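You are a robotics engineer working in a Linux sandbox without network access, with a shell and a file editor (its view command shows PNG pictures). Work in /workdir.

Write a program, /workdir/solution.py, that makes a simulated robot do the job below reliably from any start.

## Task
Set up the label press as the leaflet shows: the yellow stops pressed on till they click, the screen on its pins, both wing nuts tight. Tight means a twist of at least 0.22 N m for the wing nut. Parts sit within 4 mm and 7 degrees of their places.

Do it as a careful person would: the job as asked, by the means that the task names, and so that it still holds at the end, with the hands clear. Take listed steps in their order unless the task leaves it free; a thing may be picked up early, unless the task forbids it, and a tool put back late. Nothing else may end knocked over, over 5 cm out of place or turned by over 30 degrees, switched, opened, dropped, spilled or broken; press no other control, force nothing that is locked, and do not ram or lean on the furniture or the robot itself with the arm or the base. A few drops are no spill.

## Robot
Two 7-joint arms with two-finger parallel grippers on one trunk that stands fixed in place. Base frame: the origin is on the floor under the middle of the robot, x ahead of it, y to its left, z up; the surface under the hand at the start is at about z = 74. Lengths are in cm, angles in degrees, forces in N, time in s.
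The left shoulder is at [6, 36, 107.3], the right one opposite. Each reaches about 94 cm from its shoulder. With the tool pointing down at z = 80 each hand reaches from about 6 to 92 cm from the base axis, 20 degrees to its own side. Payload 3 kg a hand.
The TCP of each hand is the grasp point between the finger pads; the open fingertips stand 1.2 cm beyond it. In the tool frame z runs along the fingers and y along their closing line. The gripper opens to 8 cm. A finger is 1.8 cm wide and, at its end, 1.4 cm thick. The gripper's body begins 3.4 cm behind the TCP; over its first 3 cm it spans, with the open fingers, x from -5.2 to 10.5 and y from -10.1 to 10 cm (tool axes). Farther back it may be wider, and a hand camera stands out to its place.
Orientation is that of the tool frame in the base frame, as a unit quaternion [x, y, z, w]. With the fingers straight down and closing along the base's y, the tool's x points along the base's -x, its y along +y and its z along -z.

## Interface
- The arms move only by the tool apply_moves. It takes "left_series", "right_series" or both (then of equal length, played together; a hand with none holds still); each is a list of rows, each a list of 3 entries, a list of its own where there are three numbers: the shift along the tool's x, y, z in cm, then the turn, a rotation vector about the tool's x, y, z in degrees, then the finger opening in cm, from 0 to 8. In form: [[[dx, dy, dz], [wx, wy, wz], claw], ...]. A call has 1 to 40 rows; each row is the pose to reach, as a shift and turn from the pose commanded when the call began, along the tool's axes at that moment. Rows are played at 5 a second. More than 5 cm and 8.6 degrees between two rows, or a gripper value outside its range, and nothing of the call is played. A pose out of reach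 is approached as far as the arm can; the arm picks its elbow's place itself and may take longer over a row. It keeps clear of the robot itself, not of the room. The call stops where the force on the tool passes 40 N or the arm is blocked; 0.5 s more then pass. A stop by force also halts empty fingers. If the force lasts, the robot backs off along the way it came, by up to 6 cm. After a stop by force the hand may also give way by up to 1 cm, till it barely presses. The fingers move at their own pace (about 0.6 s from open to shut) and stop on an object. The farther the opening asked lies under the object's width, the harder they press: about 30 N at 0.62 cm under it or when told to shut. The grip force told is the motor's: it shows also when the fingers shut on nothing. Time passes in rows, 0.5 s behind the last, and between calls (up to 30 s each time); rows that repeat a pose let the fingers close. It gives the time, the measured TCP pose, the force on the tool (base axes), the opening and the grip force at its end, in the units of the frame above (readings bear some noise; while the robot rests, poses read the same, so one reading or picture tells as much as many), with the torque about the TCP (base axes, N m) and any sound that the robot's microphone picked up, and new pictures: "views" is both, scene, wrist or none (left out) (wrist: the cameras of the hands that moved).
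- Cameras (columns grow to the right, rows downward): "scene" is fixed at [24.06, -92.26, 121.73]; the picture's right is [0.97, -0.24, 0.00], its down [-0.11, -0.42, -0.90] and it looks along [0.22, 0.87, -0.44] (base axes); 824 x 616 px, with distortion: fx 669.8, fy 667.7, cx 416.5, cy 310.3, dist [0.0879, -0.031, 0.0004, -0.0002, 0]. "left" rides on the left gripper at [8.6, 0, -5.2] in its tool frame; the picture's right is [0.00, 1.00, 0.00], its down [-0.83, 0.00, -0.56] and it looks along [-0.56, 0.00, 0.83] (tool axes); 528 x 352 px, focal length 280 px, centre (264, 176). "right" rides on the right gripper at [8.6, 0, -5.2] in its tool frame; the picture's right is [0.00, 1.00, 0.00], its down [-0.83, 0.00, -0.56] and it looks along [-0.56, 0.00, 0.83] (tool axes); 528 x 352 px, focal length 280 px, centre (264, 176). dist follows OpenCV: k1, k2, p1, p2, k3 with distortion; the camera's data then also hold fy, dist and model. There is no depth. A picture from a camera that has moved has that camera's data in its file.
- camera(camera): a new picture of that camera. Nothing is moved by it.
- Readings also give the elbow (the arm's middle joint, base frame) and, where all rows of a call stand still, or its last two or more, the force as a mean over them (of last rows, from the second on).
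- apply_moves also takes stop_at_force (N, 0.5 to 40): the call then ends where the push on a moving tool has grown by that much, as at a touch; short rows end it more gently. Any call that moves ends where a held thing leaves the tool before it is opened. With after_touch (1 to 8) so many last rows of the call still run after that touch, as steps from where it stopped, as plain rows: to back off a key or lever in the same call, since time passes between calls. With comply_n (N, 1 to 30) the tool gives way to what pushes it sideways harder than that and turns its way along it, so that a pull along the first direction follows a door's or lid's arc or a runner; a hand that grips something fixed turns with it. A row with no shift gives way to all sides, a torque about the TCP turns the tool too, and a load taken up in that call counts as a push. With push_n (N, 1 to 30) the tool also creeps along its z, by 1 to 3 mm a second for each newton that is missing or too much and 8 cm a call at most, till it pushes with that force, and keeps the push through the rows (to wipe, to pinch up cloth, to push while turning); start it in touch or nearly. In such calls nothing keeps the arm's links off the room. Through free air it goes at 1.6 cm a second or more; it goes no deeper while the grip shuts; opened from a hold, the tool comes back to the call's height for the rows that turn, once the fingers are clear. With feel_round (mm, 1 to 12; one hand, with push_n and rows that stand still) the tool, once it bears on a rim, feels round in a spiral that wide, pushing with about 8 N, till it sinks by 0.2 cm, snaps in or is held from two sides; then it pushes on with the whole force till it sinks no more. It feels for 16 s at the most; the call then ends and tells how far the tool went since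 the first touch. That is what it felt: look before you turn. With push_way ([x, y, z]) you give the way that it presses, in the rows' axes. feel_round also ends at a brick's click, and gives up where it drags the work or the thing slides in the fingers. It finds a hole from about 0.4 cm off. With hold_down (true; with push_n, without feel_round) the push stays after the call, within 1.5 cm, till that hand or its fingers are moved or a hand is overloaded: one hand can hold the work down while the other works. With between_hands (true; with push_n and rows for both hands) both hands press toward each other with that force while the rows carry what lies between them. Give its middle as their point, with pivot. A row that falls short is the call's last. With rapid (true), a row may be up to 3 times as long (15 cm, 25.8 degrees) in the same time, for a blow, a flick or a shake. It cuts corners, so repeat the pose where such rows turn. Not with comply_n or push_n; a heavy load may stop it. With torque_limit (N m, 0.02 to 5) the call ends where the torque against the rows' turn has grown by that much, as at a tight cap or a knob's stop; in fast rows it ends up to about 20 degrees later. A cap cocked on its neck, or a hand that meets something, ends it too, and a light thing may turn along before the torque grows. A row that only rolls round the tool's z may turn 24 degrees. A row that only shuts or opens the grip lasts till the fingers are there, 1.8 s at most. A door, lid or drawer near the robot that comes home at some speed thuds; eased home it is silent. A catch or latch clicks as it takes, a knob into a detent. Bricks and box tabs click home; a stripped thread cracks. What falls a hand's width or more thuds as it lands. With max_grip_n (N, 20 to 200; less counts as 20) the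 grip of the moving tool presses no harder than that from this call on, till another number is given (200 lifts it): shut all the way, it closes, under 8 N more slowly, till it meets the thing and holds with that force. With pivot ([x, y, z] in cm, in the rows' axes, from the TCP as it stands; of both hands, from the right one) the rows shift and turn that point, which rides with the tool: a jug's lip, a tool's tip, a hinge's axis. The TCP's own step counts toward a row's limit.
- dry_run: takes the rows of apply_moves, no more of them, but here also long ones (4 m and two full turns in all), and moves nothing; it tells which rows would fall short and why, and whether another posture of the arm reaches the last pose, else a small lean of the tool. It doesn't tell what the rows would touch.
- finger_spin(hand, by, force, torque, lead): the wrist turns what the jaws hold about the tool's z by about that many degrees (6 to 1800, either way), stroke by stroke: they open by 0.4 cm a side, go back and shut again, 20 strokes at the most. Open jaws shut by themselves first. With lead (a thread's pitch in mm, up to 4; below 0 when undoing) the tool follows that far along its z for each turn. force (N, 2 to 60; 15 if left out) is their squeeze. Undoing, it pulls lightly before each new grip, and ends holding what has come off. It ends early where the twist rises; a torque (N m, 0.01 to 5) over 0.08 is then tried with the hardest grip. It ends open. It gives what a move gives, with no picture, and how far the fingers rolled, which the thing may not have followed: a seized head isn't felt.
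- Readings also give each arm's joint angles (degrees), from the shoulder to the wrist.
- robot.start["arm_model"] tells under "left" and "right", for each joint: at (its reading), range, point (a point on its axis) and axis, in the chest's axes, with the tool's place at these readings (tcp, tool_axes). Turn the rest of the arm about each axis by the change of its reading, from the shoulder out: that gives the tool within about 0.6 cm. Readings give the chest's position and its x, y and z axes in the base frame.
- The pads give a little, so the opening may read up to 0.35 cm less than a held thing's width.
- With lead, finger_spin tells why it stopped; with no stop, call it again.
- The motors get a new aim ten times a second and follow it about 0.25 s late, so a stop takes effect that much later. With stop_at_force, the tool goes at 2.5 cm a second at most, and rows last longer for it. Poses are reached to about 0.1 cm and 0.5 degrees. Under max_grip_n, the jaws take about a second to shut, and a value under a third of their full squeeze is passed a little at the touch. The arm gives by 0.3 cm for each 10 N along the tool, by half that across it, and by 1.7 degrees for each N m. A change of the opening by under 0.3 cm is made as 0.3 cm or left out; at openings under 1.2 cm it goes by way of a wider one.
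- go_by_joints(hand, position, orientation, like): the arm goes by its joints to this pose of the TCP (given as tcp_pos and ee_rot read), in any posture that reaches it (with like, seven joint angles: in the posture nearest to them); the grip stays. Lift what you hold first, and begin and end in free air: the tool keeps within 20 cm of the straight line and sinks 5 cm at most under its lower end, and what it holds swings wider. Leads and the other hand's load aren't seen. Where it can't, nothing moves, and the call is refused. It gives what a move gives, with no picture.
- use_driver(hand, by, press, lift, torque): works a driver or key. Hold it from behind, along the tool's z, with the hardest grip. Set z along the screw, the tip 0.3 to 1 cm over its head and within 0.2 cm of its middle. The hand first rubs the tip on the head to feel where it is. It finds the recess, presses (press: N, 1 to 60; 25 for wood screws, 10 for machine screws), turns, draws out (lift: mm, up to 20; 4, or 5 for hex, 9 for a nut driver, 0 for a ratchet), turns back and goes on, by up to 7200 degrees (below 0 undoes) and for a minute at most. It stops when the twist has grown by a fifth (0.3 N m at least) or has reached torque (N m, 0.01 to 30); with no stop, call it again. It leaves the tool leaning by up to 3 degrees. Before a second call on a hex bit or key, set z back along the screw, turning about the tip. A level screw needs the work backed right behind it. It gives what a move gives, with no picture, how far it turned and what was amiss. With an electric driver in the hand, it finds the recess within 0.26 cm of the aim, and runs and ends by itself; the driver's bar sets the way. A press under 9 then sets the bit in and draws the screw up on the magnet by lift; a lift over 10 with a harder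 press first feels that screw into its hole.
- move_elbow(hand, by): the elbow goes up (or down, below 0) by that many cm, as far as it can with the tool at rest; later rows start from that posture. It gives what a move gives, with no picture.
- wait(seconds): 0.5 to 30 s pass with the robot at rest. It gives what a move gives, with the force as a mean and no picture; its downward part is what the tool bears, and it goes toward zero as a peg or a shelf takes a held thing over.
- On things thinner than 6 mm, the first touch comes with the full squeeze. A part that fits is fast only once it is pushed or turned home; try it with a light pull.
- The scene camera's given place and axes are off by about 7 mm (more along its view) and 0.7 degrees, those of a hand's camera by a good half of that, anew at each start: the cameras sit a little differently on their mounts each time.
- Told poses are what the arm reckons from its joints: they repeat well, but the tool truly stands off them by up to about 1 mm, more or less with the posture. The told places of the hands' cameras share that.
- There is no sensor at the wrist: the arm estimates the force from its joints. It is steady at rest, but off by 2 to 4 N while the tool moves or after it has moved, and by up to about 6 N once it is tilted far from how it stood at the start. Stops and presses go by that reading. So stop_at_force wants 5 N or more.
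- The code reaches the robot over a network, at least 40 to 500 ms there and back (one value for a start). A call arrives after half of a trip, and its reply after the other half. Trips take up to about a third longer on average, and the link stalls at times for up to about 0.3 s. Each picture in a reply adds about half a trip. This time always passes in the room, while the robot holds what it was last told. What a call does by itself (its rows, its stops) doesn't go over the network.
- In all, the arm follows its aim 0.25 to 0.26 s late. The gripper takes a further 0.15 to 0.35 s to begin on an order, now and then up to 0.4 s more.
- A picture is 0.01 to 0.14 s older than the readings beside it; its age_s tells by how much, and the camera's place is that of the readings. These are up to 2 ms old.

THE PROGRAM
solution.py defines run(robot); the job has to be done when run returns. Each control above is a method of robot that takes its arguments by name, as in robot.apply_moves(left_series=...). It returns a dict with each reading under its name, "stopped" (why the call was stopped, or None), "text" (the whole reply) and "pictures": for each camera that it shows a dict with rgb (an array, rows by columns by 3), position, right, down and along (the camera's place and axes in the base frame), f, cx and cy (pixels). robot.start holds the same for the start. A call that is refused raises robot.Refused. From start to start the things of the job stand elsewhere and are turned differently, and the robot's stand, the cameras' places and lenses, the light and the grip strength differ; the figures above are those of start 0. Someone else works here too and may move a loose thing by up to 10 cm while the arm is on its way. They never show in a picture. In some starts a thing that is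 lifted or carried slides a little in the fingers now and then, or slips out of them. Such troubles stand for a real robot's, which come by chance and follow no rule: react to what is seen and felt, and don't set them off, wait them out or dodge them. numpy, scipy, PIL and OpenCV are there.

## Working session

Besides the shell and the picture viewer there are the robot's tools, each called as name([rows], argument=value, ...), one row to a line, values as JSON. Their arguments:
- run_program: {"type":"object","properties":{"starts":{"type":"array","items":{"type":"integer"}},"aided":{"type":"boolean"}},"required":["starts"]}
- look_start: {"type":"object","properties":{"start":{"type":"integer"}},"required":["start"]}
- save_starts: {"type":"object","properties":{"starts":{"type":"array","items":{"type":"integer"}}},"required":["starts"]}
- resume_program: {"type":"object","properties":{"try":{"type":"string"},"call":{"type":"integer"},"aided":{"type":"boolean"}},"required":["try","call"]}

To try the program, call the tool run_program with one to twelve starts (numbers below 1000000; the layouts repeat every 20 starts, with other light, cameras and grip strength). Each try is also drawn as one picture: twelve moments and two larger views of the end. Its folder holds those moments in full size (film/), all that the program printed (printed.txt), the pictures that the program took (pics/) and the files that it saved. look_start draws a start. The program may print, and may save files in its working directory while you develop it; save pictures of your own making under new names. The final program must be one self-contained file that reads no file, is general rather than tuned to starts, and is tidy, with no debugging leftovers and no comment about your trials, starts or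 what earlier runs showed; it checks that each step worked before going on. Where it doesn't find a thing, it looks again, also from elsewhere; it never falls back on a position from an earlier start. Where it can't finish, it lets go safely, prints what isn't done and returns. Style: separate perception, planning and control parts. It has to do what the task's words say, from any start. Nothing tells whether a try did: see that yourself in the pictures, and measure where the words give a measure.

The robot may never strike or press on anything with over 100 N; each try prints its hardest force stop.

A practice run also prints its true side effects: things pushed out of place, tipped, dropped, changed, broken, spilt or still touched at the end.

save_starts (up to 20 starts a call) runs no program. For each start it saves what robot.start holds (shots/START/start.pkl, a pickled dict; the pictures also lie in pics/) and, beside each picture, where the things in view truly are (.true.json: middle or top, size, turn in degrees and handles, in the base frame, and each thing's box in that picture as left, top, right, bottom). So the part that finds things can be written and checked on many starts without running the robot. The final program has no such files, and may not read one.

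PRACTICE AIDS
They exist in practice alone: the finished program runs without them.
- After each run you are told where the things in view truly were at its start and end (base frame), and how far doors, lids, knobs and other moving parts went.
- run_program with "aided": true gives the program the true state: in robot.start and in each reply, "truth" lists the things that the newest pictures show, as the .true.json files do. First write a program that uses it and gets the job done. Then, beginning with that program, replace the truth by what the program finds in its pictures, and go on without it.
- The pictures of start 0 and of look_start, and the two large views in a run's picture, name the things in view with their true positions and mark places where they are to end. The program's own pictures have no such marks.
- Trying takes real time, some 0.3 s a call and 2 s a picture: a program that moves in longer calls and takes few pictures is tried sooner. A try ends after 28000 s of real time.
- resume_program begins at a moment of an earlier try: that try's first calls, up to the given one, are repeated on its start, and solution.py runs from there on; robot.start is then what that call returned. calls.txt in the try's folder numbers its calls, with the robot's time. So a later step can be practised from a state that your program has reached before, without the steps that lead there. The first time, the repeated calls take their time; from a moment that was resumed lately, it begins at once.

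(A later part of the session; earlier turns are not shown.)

```bash
cd /workdir && cat src/42_planner.py src/44_routes.py
```

```text
# ---- Room for the hand ----

HAND_SKIN, WRIST_SKIN = HAND.skin(1.05), WRIST.skin(3.0)
BALL = unit(np.array([way for way in itertools.product((-1, -0.4, 0.4, 1), (-1, -0.4, 0.4, 1), (-1, 0))]))


@lru_cache(None)
def finger_skin(opening):
    return fingers(opening).skin(0.45)


def spread_over(poses, points):
    """The same points carried by each of many poses."""
    return points @ poses[:, :3, :3].transpose(0, 2, 1) + poses[:, None, :3, 3]


class Relief:
    """The heights of all that stands on the table, widened by several margins."""

    CELL = 0.15
    MARGINS = (0.15, 0.45, 0.9, 1.5)
    COSTS = (12.0, 4.0, 1.0, 0.0)

    def __init__(self, scene, *left_out):
        self.low = scene.low
        self.size = ((scene.high - scene.low) / self.CELL).astype(int)
        heights = np.full(self.size, TABLE, np.float32)
        for shape, pose in scene.bodies(*left_out) + scene.clutter:
            for solid in shape.solids:
                self.add(heights, solid, pose, shape.hollows)
        sizes = [2 * round(margin / self.CELL) + 1 for margin in self.MARGINS]
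        self.levels = [cv2.dilate(heights, cv2.getStructuringElement(cv2.MORPH_ELLIPSE, (size, size))) for size in sizes]

    def cells(self, points):
        return np.clip(((points[..., :2] - self.low) / self.CELL + 0.5).astype(int), 0, self.size - 1)

    def add(self, heights, solid, pose, hollows):
        corners = self.cells(carry(pose, solid.corners))
        window = tuple(slice(low, high + 1) for low, high in zip(corners.min(0), corners.max(0)))
        points = self.low + self.CELL * np.moveaxis(np.mgrid[window], 0, 2)
        normals = solid.normals @ pose[:3, :3].T
        rise = np.where(np.abs(normals[:, 2]) < 1e-6, 1e-6, normals[:, 2])
        crossings = (solid.offsets + normals @ pose[:3, 3] - points @ normals[:, :2].T) / rise
        top, bottom = crossings[..., rise > 0].min(2), crossings[..., rise < 0].max(2)
        top = np.where(top >= bottom, top, TABLE)
        for hollow in hollows:
            top[hollow.distance(carry(inverse(pose), np.dstack([points, top]))) < 0] = pose[2, 3] + hollow.low
        heights[window] = np.maximum(heights[window], top)

    def gaps(self, points, levels=slice(None)):
        """For each margin, the least height of each set of points over what lies under them."""
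        cells = self.cells(points) @ (self.size[1], 1)
        return np.array([(points[..., 2] - level.take(cells)).min(-1) for level in self.levels[levels]])

    def crowding(self, tools, openings):
        """What it costs to come down to each of these poses: nothing in the open, endless where the hand would strike."""
        body = self.gaps(spread_over(tools, HAND_SKIN), slice(1, None)) > 0.15
        body = body[[0, 0, 1, 2]] & (self.gaps(spread_over(tools, WRIST_SKIN), slice(3, None)) > 0.7)
        clear = [body & (self.gaps(spread_over(tools, finger_skin(round(opening, 1)))) > -0.03) for opening in openings]
        return np.where(clear, np.array(self.COSTS)[:, None], np.inf).min(1)

    def safe_height(self, tools, opening, load=()):
        """The least height at which all these poses pass over everything."""
        points = [finger_skin(round(opening, 1))[::4], HAND_SKIN, WRIST_SKIN] + [carry(pose, shape.skin(1.0)) for shape, pose in load]
        tools = np.array(tools)
        return (tools[:, 2, 3] - self.gaps(spread_over(tools, np.vstack(points)), slice(3, None))[0]).max()


def strain(kinematics, relief, tools):
    """What it costs the arm to stand at each of these poses. It is loth to stretch, and to reach across the trunk."""
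    joints, room = kinematics.postures(np.vstack([tools, shift(z=7) @ tools]))
    links, room = kinematics.links(joints[:len(tools)]), room.reshape(2, -1).min(0)
    elbow, wrist = [spread_over(links[:, joint], kinematics.points[joint][None]) for joint in (3, 5)]
    centres = np.concatenate([spread_over(tools, np.array([[0, 0, -20.0]])), wrist, 0.7 * wrist + 0.3 * elbow], axis=1)
    clear = relief.gaps((centres[:, :, None] + 6.5 * BALL).reshape(len(tools), -1, 3), slice(3, None))[0] > 1
    stretch = np.linalg.norm(tools[:, :2, 3] - kinematics.shoulder[:2], axis=1) - 70
    across = -np.sign(kinematics.shoulder[1]) * np.stack([tools[:, 1, 3], centres[:, 0, 1]]) - 16
    costs = np.maximum(0, 28 - room) ** 2 / 30 + 0.6 * np.maximum(0, stretch) + np.maximum(0, across.max(0)) ** 2 / 4
    return np.where(clear & (room > 3), costs, np.inf)


# ---- Ways to bring a thing to its seat ----

@dataclass
class Hold:
    """An arm's grip on a thing at one place."""
    arm: object
    grip: Grip
    tool: np.ndarray
    opening: float
    cost: float


@dataclass
class Transfer:
    thing: Thing
    take: Hold
    give: Hold
    final: bool = False
    parking: bool = False
    dragged: bool = False


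def tool_poses(kind, pose, grip, giving):
    """The ways to make a grip on a thing at this pose, with the hand above it and the fingers side by side."""
    tools = pose @ kind.turns[:1 if grip.rough else None] @ grip.pose
    tipping = giving * (kind.tipping if pose[2, 2] > 0.9 else kind.toppling)
    tools = tools[tools[:, 2, 2] < -np.cos(np.radians(min(63 + tipping, 91)))]
    skew = np.abs(tools[:, 2, 1])
    return [eased(tool, grip, kind.shape, tipping) for tool in tools[skew < min(0.45, skew.min(initial=1) + 0.1)]]


def eased(tool, grip, shape, tipping):
    """A slanted pose made more upright: a thing that is set down so tips the rest of the way by itself."""
    if not tipping or tool[2, 2] < -0.9:
        return tool
    pitch = split_turn(tool)[1][1]
    lean = tool @ turn(y=np.clip(np.clip(pitch, -27, 47) - pitch, -tipping, tipping))
    return shift(z=shape.bottom(tool @ inverse(grip.pose)) - shape.bottom(lean @ inverse(grip.pose))) @ lean


def rough_grips(thing):
    """Grips from above at any heading, also off the middle. The thing may turn in them, so they only serve to bring it into the open."""
    shape, grips = thing.kind.shape, []
    skin, tip = carry(thing.pose, thing.kind.skin), shift(z=FINGERTIP)
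    low, high = skin[:, 2].min(), skin[:, 2].max()
    pitches = (0, 14, -14, 22, -22) if np.ptp(shape.corners[:, 2]) > 0.5 else (0,)
    for yaw, pitch, aside in itertools.product(range(0, 360, 15), pitches, np.linspace(-1.05, 1.05, 9)):
        height = max(low + 0.1, high - 1.4) + 0.9 * np.sin(np.radians(abs(pitch)))
        tool = flat_pose(*thing.middle[:2], height, yaw) @ tool_pose((aside * shape.radius, 0, 0), 0, pitch) @ inverse(tip)
        points = carry(inverse(tool), skin)
        depths = np.minimum(0.9 - np.abs(points[:, 0]), FINGERTIP - points[:, 2])
        touched, held = points[depths > -0.1], points[depths > min(0.2, (high - low) / 4)]
        if len(held):
            first, last = touched[touched[:, 1].argmin()], touched[touched[:, 1].argmax()]
            width, skew = last[1] - first[1], abs(last[0] - first[0])
            cost = 12 * abs(aside) + 0.3 * abs(pitch) + (5 * skew + 25 * (width - np.ptp(held[:, 1]))) / max(width, 0.5)
            if 0.3 < width < 7 and cost < 32:
                grips.append(Grip(inverse(thing.pose) @ tool @ shift(y=(first[1] + last[1]) / 2), width, cost, rough=True))
    return grips


def least_costs(holds, further=lambda way: 0.0):
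    """For each place, the cost of its best hold and of all that follows on that."""
    costs = {}
    for (place, *way), hold in holds.items():
        costs[place] = min(costs.get(place, np.inf), hold.cost + further(tuple(way)))
    return costs


class Planner:
    """Plans the moves of one thing. It may be set down on the way, to be turned over or to change hands."""

    TRANSFER_COST = 14.0
    MISTRUST = np.array([0, 15, 45, np.inf])
    SPARES, SPARE_COSTS = np.array([1.6, 0.8, 0.45]), np.array([0.0, 2.0, 8.0])

    def __init__(self, scene, arms, thing, failed=(), ignored=None):
        self.scene, self.arms, self.thing, self.kind, self.failed = scene, arms, thing, thing.kind, failed
        self.relief = Relief(scene, thing, ignored)
        first, *later = [gaps_to(scene.bodies(thing, ignored), thing.kind, shift(z=up) @ thing.pose).min() for up in np.arange(0.4, 5, 0.45)]
        self.covered = min(later) < min(0.1, first - 0.15)

    def holds(self, poses, grips, giving=False):
        """The best hold on the thing for each pose, arm and grip."""
        best = {}
        for number, grip in enumerate(grips):
            options = [(place, tool) for place, pose in enumerate(poses) for tool in tool_poses(self.kind, pose, grip, giving)]
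            if not options:
                continue
            places, tools = map(np.array, zip(*options))
            openings = np.minimum(8, grip.width + self.SPARES)
            costs = self.relief.crowding(tools, openings) + self.SPARE_COSTS[:, None]
            free = np.isfinite(costs.min(0))
            if not free.any():
                continue
            places, tools, costs = places[free], tools[free], costs[:, free]
            for arm in self.arms:
                totals = costs.min(0) + grip.cost + strain(arm.kinematics, self.relief, tools) + self.mistrust(arm, tools)
                for index in np.argsort(-totals)[np.isinf(totals).sum():]:
                    opening = openings[costs[:, index].argmin()]
                    best[places[index], arm, number] = Hold(arm, grip, tools[index], opening, totals[index])
        return best

    def mistrust(self, arm, tools):
        """Poses like those that went wrong cost more, and so does a camera that looks back at the robot."""
        failures = np.zeros(len(tools), int)
        for hold in self.failed:
            near = np.linalg.norm(tools[:, :3, 3] - hold.tool[:3, 3], axis=1) < 2
            failures += (hold.arm is arm) * near * (np.abs(tools - hold.tool)[:, :3, :3].max((1, 2)) < 0.4)
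        return self.MISTRUST.take(failures, mode="clip") + 0.3 * tools[:, 0, 0] + 0.3

    def spots(self, count, avoided=None):
        """Roomy places on the bare table, in easy reach, well apart and not far from the press."""
        points = self.scene.bare
        reach = np.array([np.linalg.norm(points - arm.kinematics.shoulder[:2], axis=1) for arm in self.arms])
        points = points[(np.abs(reach - 57) < 15).any(0)]
        taken = np.uint8(self.relief.levels[0] < TABLE + 0.05)
        room = cv2.distanceTransform(taken, cv2.DIST_L2, 3)[tuple(self.relief.cells(points).T)] * Relief.CELL
        room = np.minimum(room, [self.scene.margin(point) - 2 for point in points]) - self.kind.shape.radius
        merit = np.minimum(room, 5) - 0.07 * np.linalg.norm(points - self.scene.press[:2, 3], axis=1)
        merit = np.where(room > 1.2, merit - 0.04 * np.linalg.norm(points - self.thing.pose[:2, 3], axis=1), -np.inf)
        if avoided is not None:
            merit[np.linalg.norm(points - avoided.middle[:2], axis=1) < 18] = -np.inf
        spots = []
        while len(spots) < count and np.isfinite(merit.max()):
            spots.append(points[merit.argmax()])
            merit[np.linalg.norm(points - spots[-1], axis=1) < 11] = -np.inf
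        return spots

    def stations(self, count):
        """Poses at which the thing may be set down."""
        poses = []
        for spot, stance in itertools.product(self.spots(count), self.kind.stances):
            if stance.steady:
                yaws = range(0, 360, 30) if stance.span else [0]
                poses += [flat_pose(*spot, TABLE, yaw) @ stance.pose for yaw in yaws]
        return poses

    def toward(self, goal):
        """The next transfer on the cheapest way to the goal, or None."""
        start, finish = [self.holds([pose], self.kind.grips) for pose in (self.thing.level, goal)]
        for hold in finish.values():
            if hold.tool[2, 2] > -0.99:
                hold.cost += np.inf if self.kind is NUTS else 25 + 50 * (hold.tool[2, 2] > -0.9)
        if not start or not finish or self.thing.askew or self.covered:
            return None
        least = min(hold.cost for hold in start.values()) + min(hold.cost for hold in finish.values())
        for count, extra in ((0, 12), (2, 45), (8, np.inf)):
            cost, transfer = self.cheapest(start, finish, self.stations(count))
            if cost < least + extra:
                return transfer
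        return None

    def cheapest(self, start, finish, stations):
        takes, gives = [self.holds(stations, self.kind.grips, giving) for giving in (False, True)]
        onward = {key[1:]: (hold.cost, hold, True) for key, hold in finish.items()}
        for _ in range(3):
            values = least_costs(takes, lambda way: onward.get(way, [np.inf])[0])
            for (place, *way), hold in gives.items():
                cost = hold.cost + self.TRANSFER_COST + values.get(place, np.inf)
                if cost < onward.get(tuple(way), [np.inf])[0]:
                    onward[tuple(way)] = cost, hold, False
        ways = [(hold.cost + onward[key[1:]][0], hold, *onward[key[1:]][1:]) for key, hold in start.items() if key[1:] in onward]
        cost, *transfer = min(ways, key=lambda way: way[0], default=[np.inf])
        return cost, Transfer(self.thing, *transfer) if transfer else None

    def takes(self):
        """Holds to lift the thing from where it is, the best first; rough ones if there are no others."""
        if self.covered:
            return []
        holds = self.holds([self.thing.level], self.kind.grips) or self.holds([self.thing.pose], rough_grips(self.thing))
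        return sorted(holds.values(), key=lambda hold: hold.cost)

    def put_down(self, arm, grip, pose, avoided=None):
        """The best hold for setting the thing on a free spot, the same way up as at this pose and easy to take again; or None."""
        stance = pose if grip.rough else come_to_rest(self.kind, pose, 0.0)
        stance = shift(*-carry(stance, self.kind.shape.middle)[:2], -self.kind.shape.bottom(stance)) @ stance
        poses = [flat_pose(*spot, TABLE, yaw) @ stance for spot in self.spots(5, avoided) for yaw in range(0, 360, 30)]
        onward = least_costs(self.holds(poses, self.kind.grips))
        ways = [(hold.cost + onward.get(place, 100) + 0.03 * np.linalg.norm(hold.tool[:3, 3] - pose[:3, 3]), hold)
                for (place, *_), hold in self.holds(poses, [grip]).items() if hold.arm is arm]
        return min(ways, key=lambda way: way[0], default=(np.inf, None))[1]

    def aside(self, avoided=None):
        """A transfer to a free spot, or None."""
        for take in self.takes()[:8]:
            give = self.put_down(take.arm, take.grip, self.thing.pose, avoided)
            if give:
                return Transfer(self.thing, take, give, parking=True)
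        return None


class Dragger(Planner):
    """Plans to draw a thing that cannot be lifted into the open: pinched, or under a fingertip. The fingers may reach under things."""

    CELL = 0.3

    def __init__(self, *arguments):
        super().__init__(*arguments)
        self.low = np.r_[self.thing.middle[:2] - 18, TABLE - 1]
        grid = self.low + self.CELL * np.moveaxis(np.mgrid[:120, :120, :60], 0, 3)
        self.room = grid[..., 2] - TABLE + 0.15
        for shape, pose in self.scene.bodies(self.thing) + self.scene.clutter:
            near = np.linalg.norm(grid - carry(pose, shape.middle), axis=3) < shape.radius + 1
            if near.any():
                self.room[near] = np.minimum(self.room[near], shape.distance(carry(inverse(pose), grid[near])))

    def clearance(self, poses, points):
        cells = (spread_over(poses, points) - self.low) / self.CELL
        return ndimage.map_coordinates(self.room, np.moveaxis(cells, 2, 0), order=1, cval=1.0).min(1)

    def tightness(self, tools, opening):
        """What it costs the hand to be at each of these poses."""
        gaps = np.minimum(self.clearance(tools, finger_skin(round(opening, 1))), self.clearance(tools, HAND_SKIN) - 0.25)
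        return np.where(gaps > 0.12, 12 * np.maximum(0, 0.6 - gaps), np.inf)

    def ways(self):
        """Level shifts toward the open. Each costs by how hard the thing is to take, or how hemmed in, after it."""
        skin, moves = self.kind.skin, []
        least = self.clearance(self.thing.pose[None], skin)[0] - 0.15
        for way, length in itertools.product(circle(1.0, 16), (1.2, 2.5, 4.5, 6.5)):
            if self.clearance(np.array([shift(*way * part) @ self.thing.pose for part in spread(0, length, 0.4)]), skin).min() > least:
                moves.append(shift(*way * length))
        costs = least_costs(self.holds([move @ self.thing.level for move in moves], self.kind.grips))
        walls = cv2.GaussianBlur(np.maximum(self.relief.levels[0] - self.thing.middle[2], 0), (0, 0), 2 / Relief.CELL)
        now, *later = [walls[tuple(self.relief.cells(carry(move, self.thing.middle)))] for move in [np.eye(4)] + moves]
        return [(move, min(costs.get(place, np.inf), 30 + 10 * later[place]))
                for place, move in enumerate(moves) if place in costs or later[place] < now]

    def touches(self):
        """Holds without a grip: the lowest part of a fingertip lies just over the thing's top."""
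        skin = carry(self.thing.pose, self.kind.skin)
        top = skin[skin[:, 2] > skin[:, 2].max() - 0.05]
        spokes = top - top.mean(0)
        longest = spokes[np.linalg.norm(spokes, axis=1).argmax()]
        points = {share: top[np.linalg.norm(spokes - share * longest, axis=1).argmin()] + 0.15 * UP for share in (0, 0.7, -0.7)}
        tips = [(0.0, (-1.4, 1.4)), (8.0, (4, 5.4)), (8.0, (-4, -5.4))]
        for yaw, pitch, roll, (opening, sides) in itertools.product(range(0, 360, 8), (0, 20, -20), range(-48, 49, 16), tips):
            tool = tool_pose((0, 0, 0), yaw, pitch, roll)
            corners = carry(tool, np.c_[rectangle((-0.9, 0.9), sides), np.full(4, FINGERTIP)])
            lowest = corners[corners[:, 2] < corners[:, 2].min() + 0.05].mean(0)
            for share, point in points.items():
                yield Hold(None, None, shift(*point - lowest) @ tool, opening, 25 + 0.6 * abs(pitch) + 0.3 * abs(roll) + 4 * abs(share))

    def pinches(self):
        for grip in rough_grips(self.thing):
            yield Hold(None, grip, self.thing.pose @ grip.pose, min(8.0, grip.width + 0.7), grip.cost)

    def awkwardness(self, hold, way):
        """Open fingers pass a thing only sideways. Under a fingertip, a thing that can roll follows best across its axis."""
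        if hold.grip:
            return 0.0 if abs(hold.tool[:3, 1] @ way) < 0.2 else np.inf
        return 25 * abs(self.thing.pose[:3, 2] @ way) * (self.kind.twins > 2)

    def passable(self, hold, outside):
        """True if the hand can come down outside, and go in from there on the level."""
        path = np.array(path_between(hold.tool, outside, step=0.4) + [shift(z=up) @ outside for up in (0.5, 1, 2, 3, 5)] + [hold.tool])
        return np.isfinite(self.tightness(path, hold.opening)).all() and self.relief.gaps(spread_over(path, WRIST_SKIN))[1].min() > 0.7

    def plan(self):
        """The best drag, or None. A fingertip starts a little beyond the thing's top."""
        holds = [replace(hold, cost=hold.cost + self.tightness(hold.tool[None], hold.opening)[0])
                 for hold in itertools.chain(self.pinches(), self.touches())]
        holds = sorted((hold for hold in holds if np.isfinite(hold.cost)), key=lambda hold: hold.cost)[:200]
        options, ways, tools = [], self.ways(), np.array([hold.tool for hold in holds])
        for arm in self.arms if holds else []:
            for hold, cost in zip(holds, strain(arm.kinematics, self.relief, tools) + self.mistrust(arm, tools)):
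                options += [(hold.cost + cost + after + self.awkwardness(hold, unit(move[:3, 3])), arm, hold, move) for move, after in ways]
        for _, arm, hold, move in sorted((option for option in options if np.isfinite(option[0])), key=lambda option: option[0]):
            take = replace(hold, arm=arm, tool=shift(*-0.5 * unit(move[:3, 3]) * (hold.grip is None)) @ hold.tool)
            if self.passable(take, move @ hold.tool):
                return Transfer(self.thing, take, replace(take, tool=move @ hold.tool), dragged=True)
        return None


def next_transfer(scene, arms, things, goal, failed):
    """What to move so that one of these things gets to the goal: itself if it can be, else what is in its way."""
    for choose in (lambda planner: planner.toward(goal), lambda planner: not planner.thing.parked and planner.aside()):
        for thing in things:
            transfer = choose(Planner(scene, arms, thing, failed))
            if transfer:
                return transfer
    stuck = [thing for thing in things if not Planner(scene, arms, thing, failed).aside()]
    for thing in stuck:
        for other in scene.neighbours(thing, 14):
            if Planner(scene, arms, thing, failed, other).aside():
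                transfer = Planner(scene, arms, other, failed).aside(thing)
                if transfer:
                    return transfer
    return next(filter(None, (Dragger(scene, arms, thing, failed).plan() for thing in stuck)), None)


# ---- Routes and vantage points ----

def at_height(pose, height):
    return shift(z=height - pose[2, 3]) @ pose


def route(kinematics, relief, start, goal, opening, load=(), clearance=2.0):
    """Poses from start to goal: up, over everything with the fingers pointing down, and down again."""
    stops = [start, goal]
    if abs(kinematics.yaw_change(start, goal)) > 40 or np.linalg.norm(start[:2, 3] - goal[:2, 3]) > 20:
        stops[1:1] = [tool_pose(kinematics.within(pose[:3, 3], 36, 79), tool_yaw(pose)) for pose in stops]
    across = [start]
    for first, last in zip(stops, stops[1:]):
        nearest = min(43.0, *(np.linalg.norm(pose[:2, 3] - kinematics.shoulder[:2]) for pose in (first, last)))
        for pose in path_between(first, last, kinematics.yaw_change(first, last), 3.4):
            pose[:3, 3] = kinematics.within(pose[:3, 3], nearest, np.inf)
            across.append(pose)
    height = relief.safe_height(across, opening, load) + clearance
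    across = [at_height(pose, max(height, pose[2, 3])) for pose in across]
    return path_between(start, across[0]) + across[1:] + path_between(across[-1], goal)


def vantage(scene, arms, target, yaws, distance, pitches):
    """The easiest arm and pose for a clear look at a point, or None. What is named first is preferred."""
    relief, best = Relief(scene), (np.inf, None)
    choices = list(itertools.product(enumerate(yaws), enumerate(pitches), enumerate((distance, distance + 6))))
    tools = np.array([viewing_pose(target, away, yaw, pitch) for (_, yaw), (_, pitch), (_, away) in choices])
    costs = np.array([0.5 * a + 2 * b + 3 * c for (a, _), (b, _), (c, _) in choices])
    costs += relief.crowding(shift(z=-2) @ tools, [8.0])[0]
    costs += [20 * any(shape.hides(carry(inverse(pose), [target]), carry(inverse(pose) @ tool, MOUNT[:3, 3]))[0]
                       for shape, pose in scene.bodies() if shape.distance(carry(inverse(pose), target)) > 0) for tool in tools]
    for rank, arm in enumerate(arms):
        totals = costs + strain(arm.kinematics, relief, tools) + 4 * rank
        if totals.min() < best[0]:
            best = totals.min(), (arm, tools[totals.argmin()])
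    return best[1]
```

```bash
cd /workdir && cat src/50_control.py src/52_job.py
```

```text
# ======================================================================================
# Control
# ======================================================================================

class Setback(Exception):
    """A step did not go as planned."""


class Lost(Setback):
    """A thing is not where it was thought to be."""

    def __init__(self, thing, around=None):
        super().__init__(f"the {thing.kind.name} is not where it was")
        self.thing, self.around = thing, thing.middle if around is None else around


TROUBLES = Setback, ValueError, IndexError, cv2.error


class Arm:
    """One arm. It keeps track of the pose that it was last told, since all moves count from that."""

    FREE_AIR = 98.0

    def __init__(self, robot, side):
        self.robot, self.side = robot, side
        self.outward = 1 if side == "left" else -1
        self.camera = Camera()
        chest = shift(*robot.start["chest position"])
        chest[:3, :3] = np.array(robot.start["chest axes"]).T
        self.kinematics = Kinematics(robot.start["arm_model"][side], chest)
        self.skew, self.heard = np.zeros(3), ""
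        self.read(robot.start)
        self.pose, self.home, self.opening = self.measured.copy(), self.measured.copy(), min(8.0, self.gap)

    def read(self, reply):
        self.measured = shift(*(reply[self.side + "_tcp_pos"] + self.skew))
        self.measured[:3, :3] = Rotation.from_quat(reply[self.side + "_ee_rot"]).as_matrix()
        self.gap = reply[self.side + "_finger_gap"]
        self.joints = np.array(reply[self.side + "_joint angles"])
        self.heard += str(reply.get("heard") or "")
        return reply.get("stopped")

    def rebase(self, offset):
        """Shifts all of this arm's poses, so that both arms agree on where things are."""
        self.camera.bias = shift(*offset) @ self.camera.bias
        self.skew, self.pose, self.measured = self.skew + offset, shift(*offset) @ self.pose, shift(*offset) @ self.measured

    def play(self, poses, **options):
        """Goes through the poses. Gives what stopped the tool, or None."""
        for first in range(0, len(poses), 40):
            part = poses[first:first + 40]
            moves = inverse(self.pose) @ part
            rows = [[move[:3, 3].tolist(), rotation_vector(move).tolist(), float(self.opening)] for move in moves]
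            try:
                stopped = self.read(self.robot.apply_moves(**{self.side + "_series": rows}, **options))
            except self.robot.Refused as refusal:
                raise Setback(f"a move was refused: {refusal}")
            self.pose = part[-1]
            if stopped or not self.arrived(3.0, 10.0):
                self.pose = self.measured.copy()
                return stopped or "out of reach"
        return None

    def arrived(self, distance=0.5, angle=2.0):
        miss = pose_error(inverse(self.pose) @ self.measured)
        return np.linalg.norm(miss[:3]) < distance and np.linalg.norm(miss[3:]) < angle

    def travel(self, poses):
        """Goes through free air. Over a long way small errors add up, and they are made good at its end."""
        stopped = self.play([part for a, b in zip([self.pose] + poses, poses) for part in path_between(a, b, None, 4.8, 8.3)])
        if not stopped and not self.arrived():
            goal = self.pose
            self.read(self.robot.wait(seconds=0.5))
            self.pose = self.measured.copy()
            stopped = self.play(path_between(self.pose, goal))
        if stopped or not self.arrived():
            self.pose = self.measured.copy()
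            raise Setback(f"the {self.side} arm did not get through")

    def move(self, goal, step=4.0):
        self.travel(path_between(self.pose, goal, self.kinematics.yaw_change(self.pose, goal), step))

    def cramped(self):
        """True if the arm has drifted far from its elbow-up posture, as it does near the ends of its joints."""
        drift = np.abs(self.joints - self.kinematics.postures([self.measured])[0][0])
        return drift[2] > 36 or drift[4:].max() > 70

    def unwind(self):
        """Rises into free air and goes back to the elbow-up posture."""
        self.play(path_between(self.pose, at_height(self.pose, max(self.pose[2, 3], self.FREE_AIR))))
        for nearest, farthest in ((50, 62), (56, 56), (46, 46)):
            pose = tool_pose(self.kinematics.within(np.r_[self.pose[:2, 3], self.FREE_AIR + 3], nearest, farthest), tool_yaw(self.pose))
            winding = self.kinematics.winding(pose)
            pose = pose @ turn(z=np.clip(winding, -90, 90) - winding)
            with suppress(self.robot.Refused):
                self.read(self.robot.go_by_joints(hand=self.side, position=(pose[:3, 3] - self.skew).tolist(),
                                                  orientation=Rotation.from_matrix(pose[:3, :3]).as_quat().tolist(),
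                                                  like=self.kinematics.postures([pose])[0][0].tolist()))
                self.pose = self.measured.copy()
                return

    def set_opening(self, opening):
        self.opening = float(np.clip(opening, 0, 8))
        self.play([self.pose])

    def probe(self, poses, force):
        """Goes up or down through the poses till a touch. True if there was one."""
        stopped = self.play(poses, stop_at_force=force)
        if stopped and "row's line" in stopped:
            height = self.measured[2, 3]
            self.pose = at_height(min(poses, key=lambda pose: abs(pose[2, 3] - height)), height)
        return bool(stopped)

    def lower(self, goal, force, slow=0.6, tries=3):
        """Comes gently down to a pose, slowly over the last stretch. Gives how far above it a touch held the tool."""
        near = shift(z=slow) @ goal
        for _ in range(tries):
            before = self.pose
            poses = path_between(before, near, step=0.45) if before[2, 3] > near[2, 3] else []
            poses += path_between(poses[-1] if poses else before, goal, step=0.1)
            touched = self.probe(poses or [goal], force)
            if not touched or self.pose[2, 3] > before[2, 3] - 0.08 or self.pose[2, 3] < goal[2, 3] + 0.3:
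                break
        return self.measured[2, 3] - goal[2, 3]

    def bear_down(self, poses, force, **options):
        """Goes through the poses, as high or low as a steady downward push asks."""
        self.play(poses, push_n=force, push_way=(-UP @ self.pose[:3, :3]).tolist(), **options)
        self.pose = self.measured.copy()

    def relax(self, lift=0.0):
        """Stops pushing."""
        self.play(path_between(self.pose, shift(z=lift) @ self.measured))

    def spin(self, axis, angle, step, **options):
        """Turns clockwise about an upright axis through a point. Gives what stopped the tool, or None."""
        centre = shift(*axis)
        return self.play([centre @ turn(z=-part) @ inverse(centre) @ self.pose for part in spread(0, angle, step)[1:]], **options)

    def release(self, opening):
        """Lets go and draws the fingers straight up."""
        self.relax(0.07)
        self.set_opening(opening)
        self.move(shift(z=3.0) @ self.pose, step=1.0)

    def look(self):
        """A new picture. The camera's place also tells most finely where the tool stands."""
        view = View(self.robot.camera(camera=self.side)["pictures"][self.side], self.camera, self.gap)
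        change = 0.5 * (view.tool[:3, 3] - self.measured[:3, 3])
        self.skew = self.skew + change
        self.measured[:3, 3] += change
        self.pose = view.tool
        return view


class Workplace:
    """Both arms, of which one works while the other waits aside, and what they have seen."""

    SURVEY = [(40, 56, 22), (64, 54, 15), (64, 32, 15), (40, 32, 22), (40, 8, 22), (64, 8, 15)]
    TOUR = [(0, 25, 2, 26), (-45, -5, 0, 22), (40, 0, 3, 24), (90, 0, 12, 22), (125, 25, 4, 24), (170, 0, 3, 22)]
    GLANCES = [(0, (20, 8, -4)), (80, (-8, 4, 16)), (-80, (-8, 4, 16)), (150, (8, 20, -4)), (-20, (-8, 4))]
    NOOKS = [(0, 0, 2), (17, 0, 2)]
    SWINGS = (0, 20, -20)

    def __init__(self, robot):
        self.arms = [Arm(robot, "left"), Arm(robot, "right")]
        self.scene, self.working, self.overlooks = None, None, 0

    def by_readiness(self):
        return sorted(self.arms, key=lambda arm: arm is not self.working)

    def go(self, arm, goal, load=None):
        """Brings the tool to a pose over all that is in the way."""
        if self.working is not arm:
            self.park()
            self.working = arm
        if self.scene is None:
            return arm.move(goal)
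        relief = Relief(self.scene, load and load.thing)
        bodies, clearance = ([(load.thing.kind.shape, load.pose)], 2.0) if load else ([], 3.0)
        for last_try in (False, True):
            if arm.cramped():
                arm.unwind()
            try:
                return arm.travel(route(arm.kinematics, relief, arm.pose, goal, arm.opening, bodies, clearance))
            except Setback:
                if last_try or not arm.cramped():
                    raise

    def park(self):
        arm = self.working
        if arm is not None:
            self.go(arm, tool_pose((42, 58 * arm.outward, 103)))
            self.working = None

    def withdraw(self):
        """Both hands go back to where they began."""
        for arm in self.by_readiness():
            self.go(arm, arm.home)
            self.working = None

    def look_from(self, arm, pose):
        """A picture from a pose, in a list that is empty if the arm does not get there."""
        try:
            self.go(arm, pose)
        except Setback:
            return []
        return [arm.look()]

    def overlook(self):
        """Pictures of the whole table, at other angles than the last time."""
        yaw = self.SWINGS[self.overlooks % len(self.SWINGS)]
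        self.overlooks += 1
        views = [view for arm in self.by_readiness() for x, y, pitch in self.SURVEY
                 for view in self.look_from(arm, tool_pose((x, y * arm.outward, 102.5), yaw, pitch))]
        if {view.camera for view in views} != {arm.camera for arm in self.arms}:
            raise Setback("an arm cannot look over the table")
        return views

    def tour(self, arm, press, swing):
        """Pictures of the press from many sides."""
        views = []
        for yaw, pitch, ahead, distance in self.TOUR:
            poses = [viewing_pose(carry(press, (ahead, aside * arm.outward, 2)), distance, swing - arm.outward * yaw, pitch * share)
                     for aside in (0, 4, 8, 12) for share in (1, 0.4, 0)]
            poses = [pose for pose, room in zip(poses, arm.kinematics.postures(poses)[1]) if room > 8]
            views += self.look_from(arm, poses[0]) if poses else []
        return views

    def find_press(self):
        """The press's rough pose, and the pictures that it was found in."""
        views = []
        for _ in self.SWINGS:
            views += self.overlook()
            for arm in self.arms:
                arm.camera.table_colour = table_colour([view for view in views if view.camera is arm.camera])
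            found = Chart(views, (20, -45), (100, 45), 0.5).find(PRESSES.stances[0].patches, TABLE, np.arange(-45, 46, 3), 20)
            if found:
                return found[0][1], views
        raise Setback("the press is not in sight")

    def adjust(self, arm):
        """Corrects an arm's camera by the press. Gives the press's pose as that arm reckons it."""
        views = []
        for swing in self.SWINGS:
            views += self.tour(arm, self.scene.press, swing)
            pose = calibrate(arm.camera, views, self.scene.press)
            if pose is not None:
                return pose
            arm.camera.correction = np.eye(4)
        raise Setback("the pictures of the press do not agree")

    def get_to_know(self):
        """Finds the press, corrects both cameras by it, and finds all the rest."""
        for arm in self.arms:
            self.working = arm
            arm.move(at_height(arm.pose, 104))
            self.park()
        press, views = self.find_press()
        self.scene = Scene(press)
        self.scene.survey(views)
        sightings = {arm: self.adjust(arm) for arm in self.by_readiness()}
        mean = sum(sightings.values()) / 2
        self.scene = Scene(flat_pose(*mean[:2, 3], TABLE, heading(mean[:, 0])))
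        for arm, pose in sightings.items():
            arm.rebase(self.scene.press[:3, 3] - pose[:3, 3])
        self.scene.survey([view.renewed() for view in views])

    def look_at(self, target, yaws, distance, pitches):
        """A picture of a point, in a list that is empty if no arm gets there."""
        choice = vantage(self.scene, self.by_readiness(), target, yaws, distance, pitches)
        return self.look_from(*choice) if choice else []

    def look_near(self, kind, around):
        """Looks for a missing thing near a point, from more sides and closer till it is clearly seen. True if it is there."""
        views, thing, target, distance = [], None, around, 31
        for yaw, pitches in self.GLANCES:
            views += self.look_at(target, yaw + np.array([0, 20, -20, 40, -40]), distance, pitches)
            thing = self.scene.search(kind, views, around, 16) if len(views) > 1 else None
            if thing and thing.quality > Scene.CLEAR and len(views) > 2 * thing.askew:
                break
            target, distance = (thing.middle, 17 + kind.shape.radius) if thing and thing.quality > Scene.SURE else (around, 31)
        return self.scene.add(thing, views)

    def find_again(self, kind, around=None):
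        """Looks for a missing thing near a point, then all over the table, and then closely at the press and at doubtful finds."""
        if around is not None and self.look_near(kind, around):
            return
        self.scene.survey(self.overlook())
        spots = list(carry(self.scene.press, self.NOOKS))
        for thing in self.scene.loose(kind):
            if thing.quality < Scene.CLEAR:
                self.scene.forget(thing)
                spots.insert(len(spots) * (self.overlooks % 2), thing.middle)
        for spot in spots:
            if not self.scene.missing(kind) or self.look_near(kind, spot):
                return

    def inspect(self, thing):
        """Looks at a stop's end, to tell which way its hole points. True if that is the other way than was thought."""
        axis = thing.pose[:3, 2]
        yaws = [heading(axis) + back + aside for aside in (0, 20, -20, 40, -40) for back in (0, 180)]
        views = self.look_at(thing.middle, yaws, 19, (-8, 4) if abs(axis[2]) < 0.5 else (20, 8))
        if views:
            self.recheck(thing, views)
        return axis @ thing.pose[:3, 2] < 0

    def recheck(self, thing, views):
        """Brings a loose thing's pose up to date, unless it is hidden."""
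        others = self.scene.bodies(thing)
        if is_hidden(views, thing, others):
            return
        seen = settle(views, thing, others, 0.5 + 0.15 * thing.kind.shape.radius, doubt=0.35)
        if seen.quality < Scene.SURE:
            raise Lost(thing)
        thing.pose, thing.quality = seen.pose, seen.quality
        orient(thing, views, others)

    def confirm(self, part):
        """True if a part is seen where it was put: from where the hand is, or else from either side."""
        def shown(views):
            pose, quality = fit_pose(views, part.kind.shape, part.pose, freedom(0.2, 0.2), self.scene.bodies(part), (5, 3, 2, 2))
            return quality > 0.42 and np.linalg.norm(pose[:3, 3] - part.pose[:3, 3]) < 0.5

        return shown([self.working.look()]) or any(
            shown(self.look_at(part.middle, yaw + np.array([0, 30, -30]), 16 + part.kind.shape.radius, (10, 0))) for yaw in (60, -60))
```

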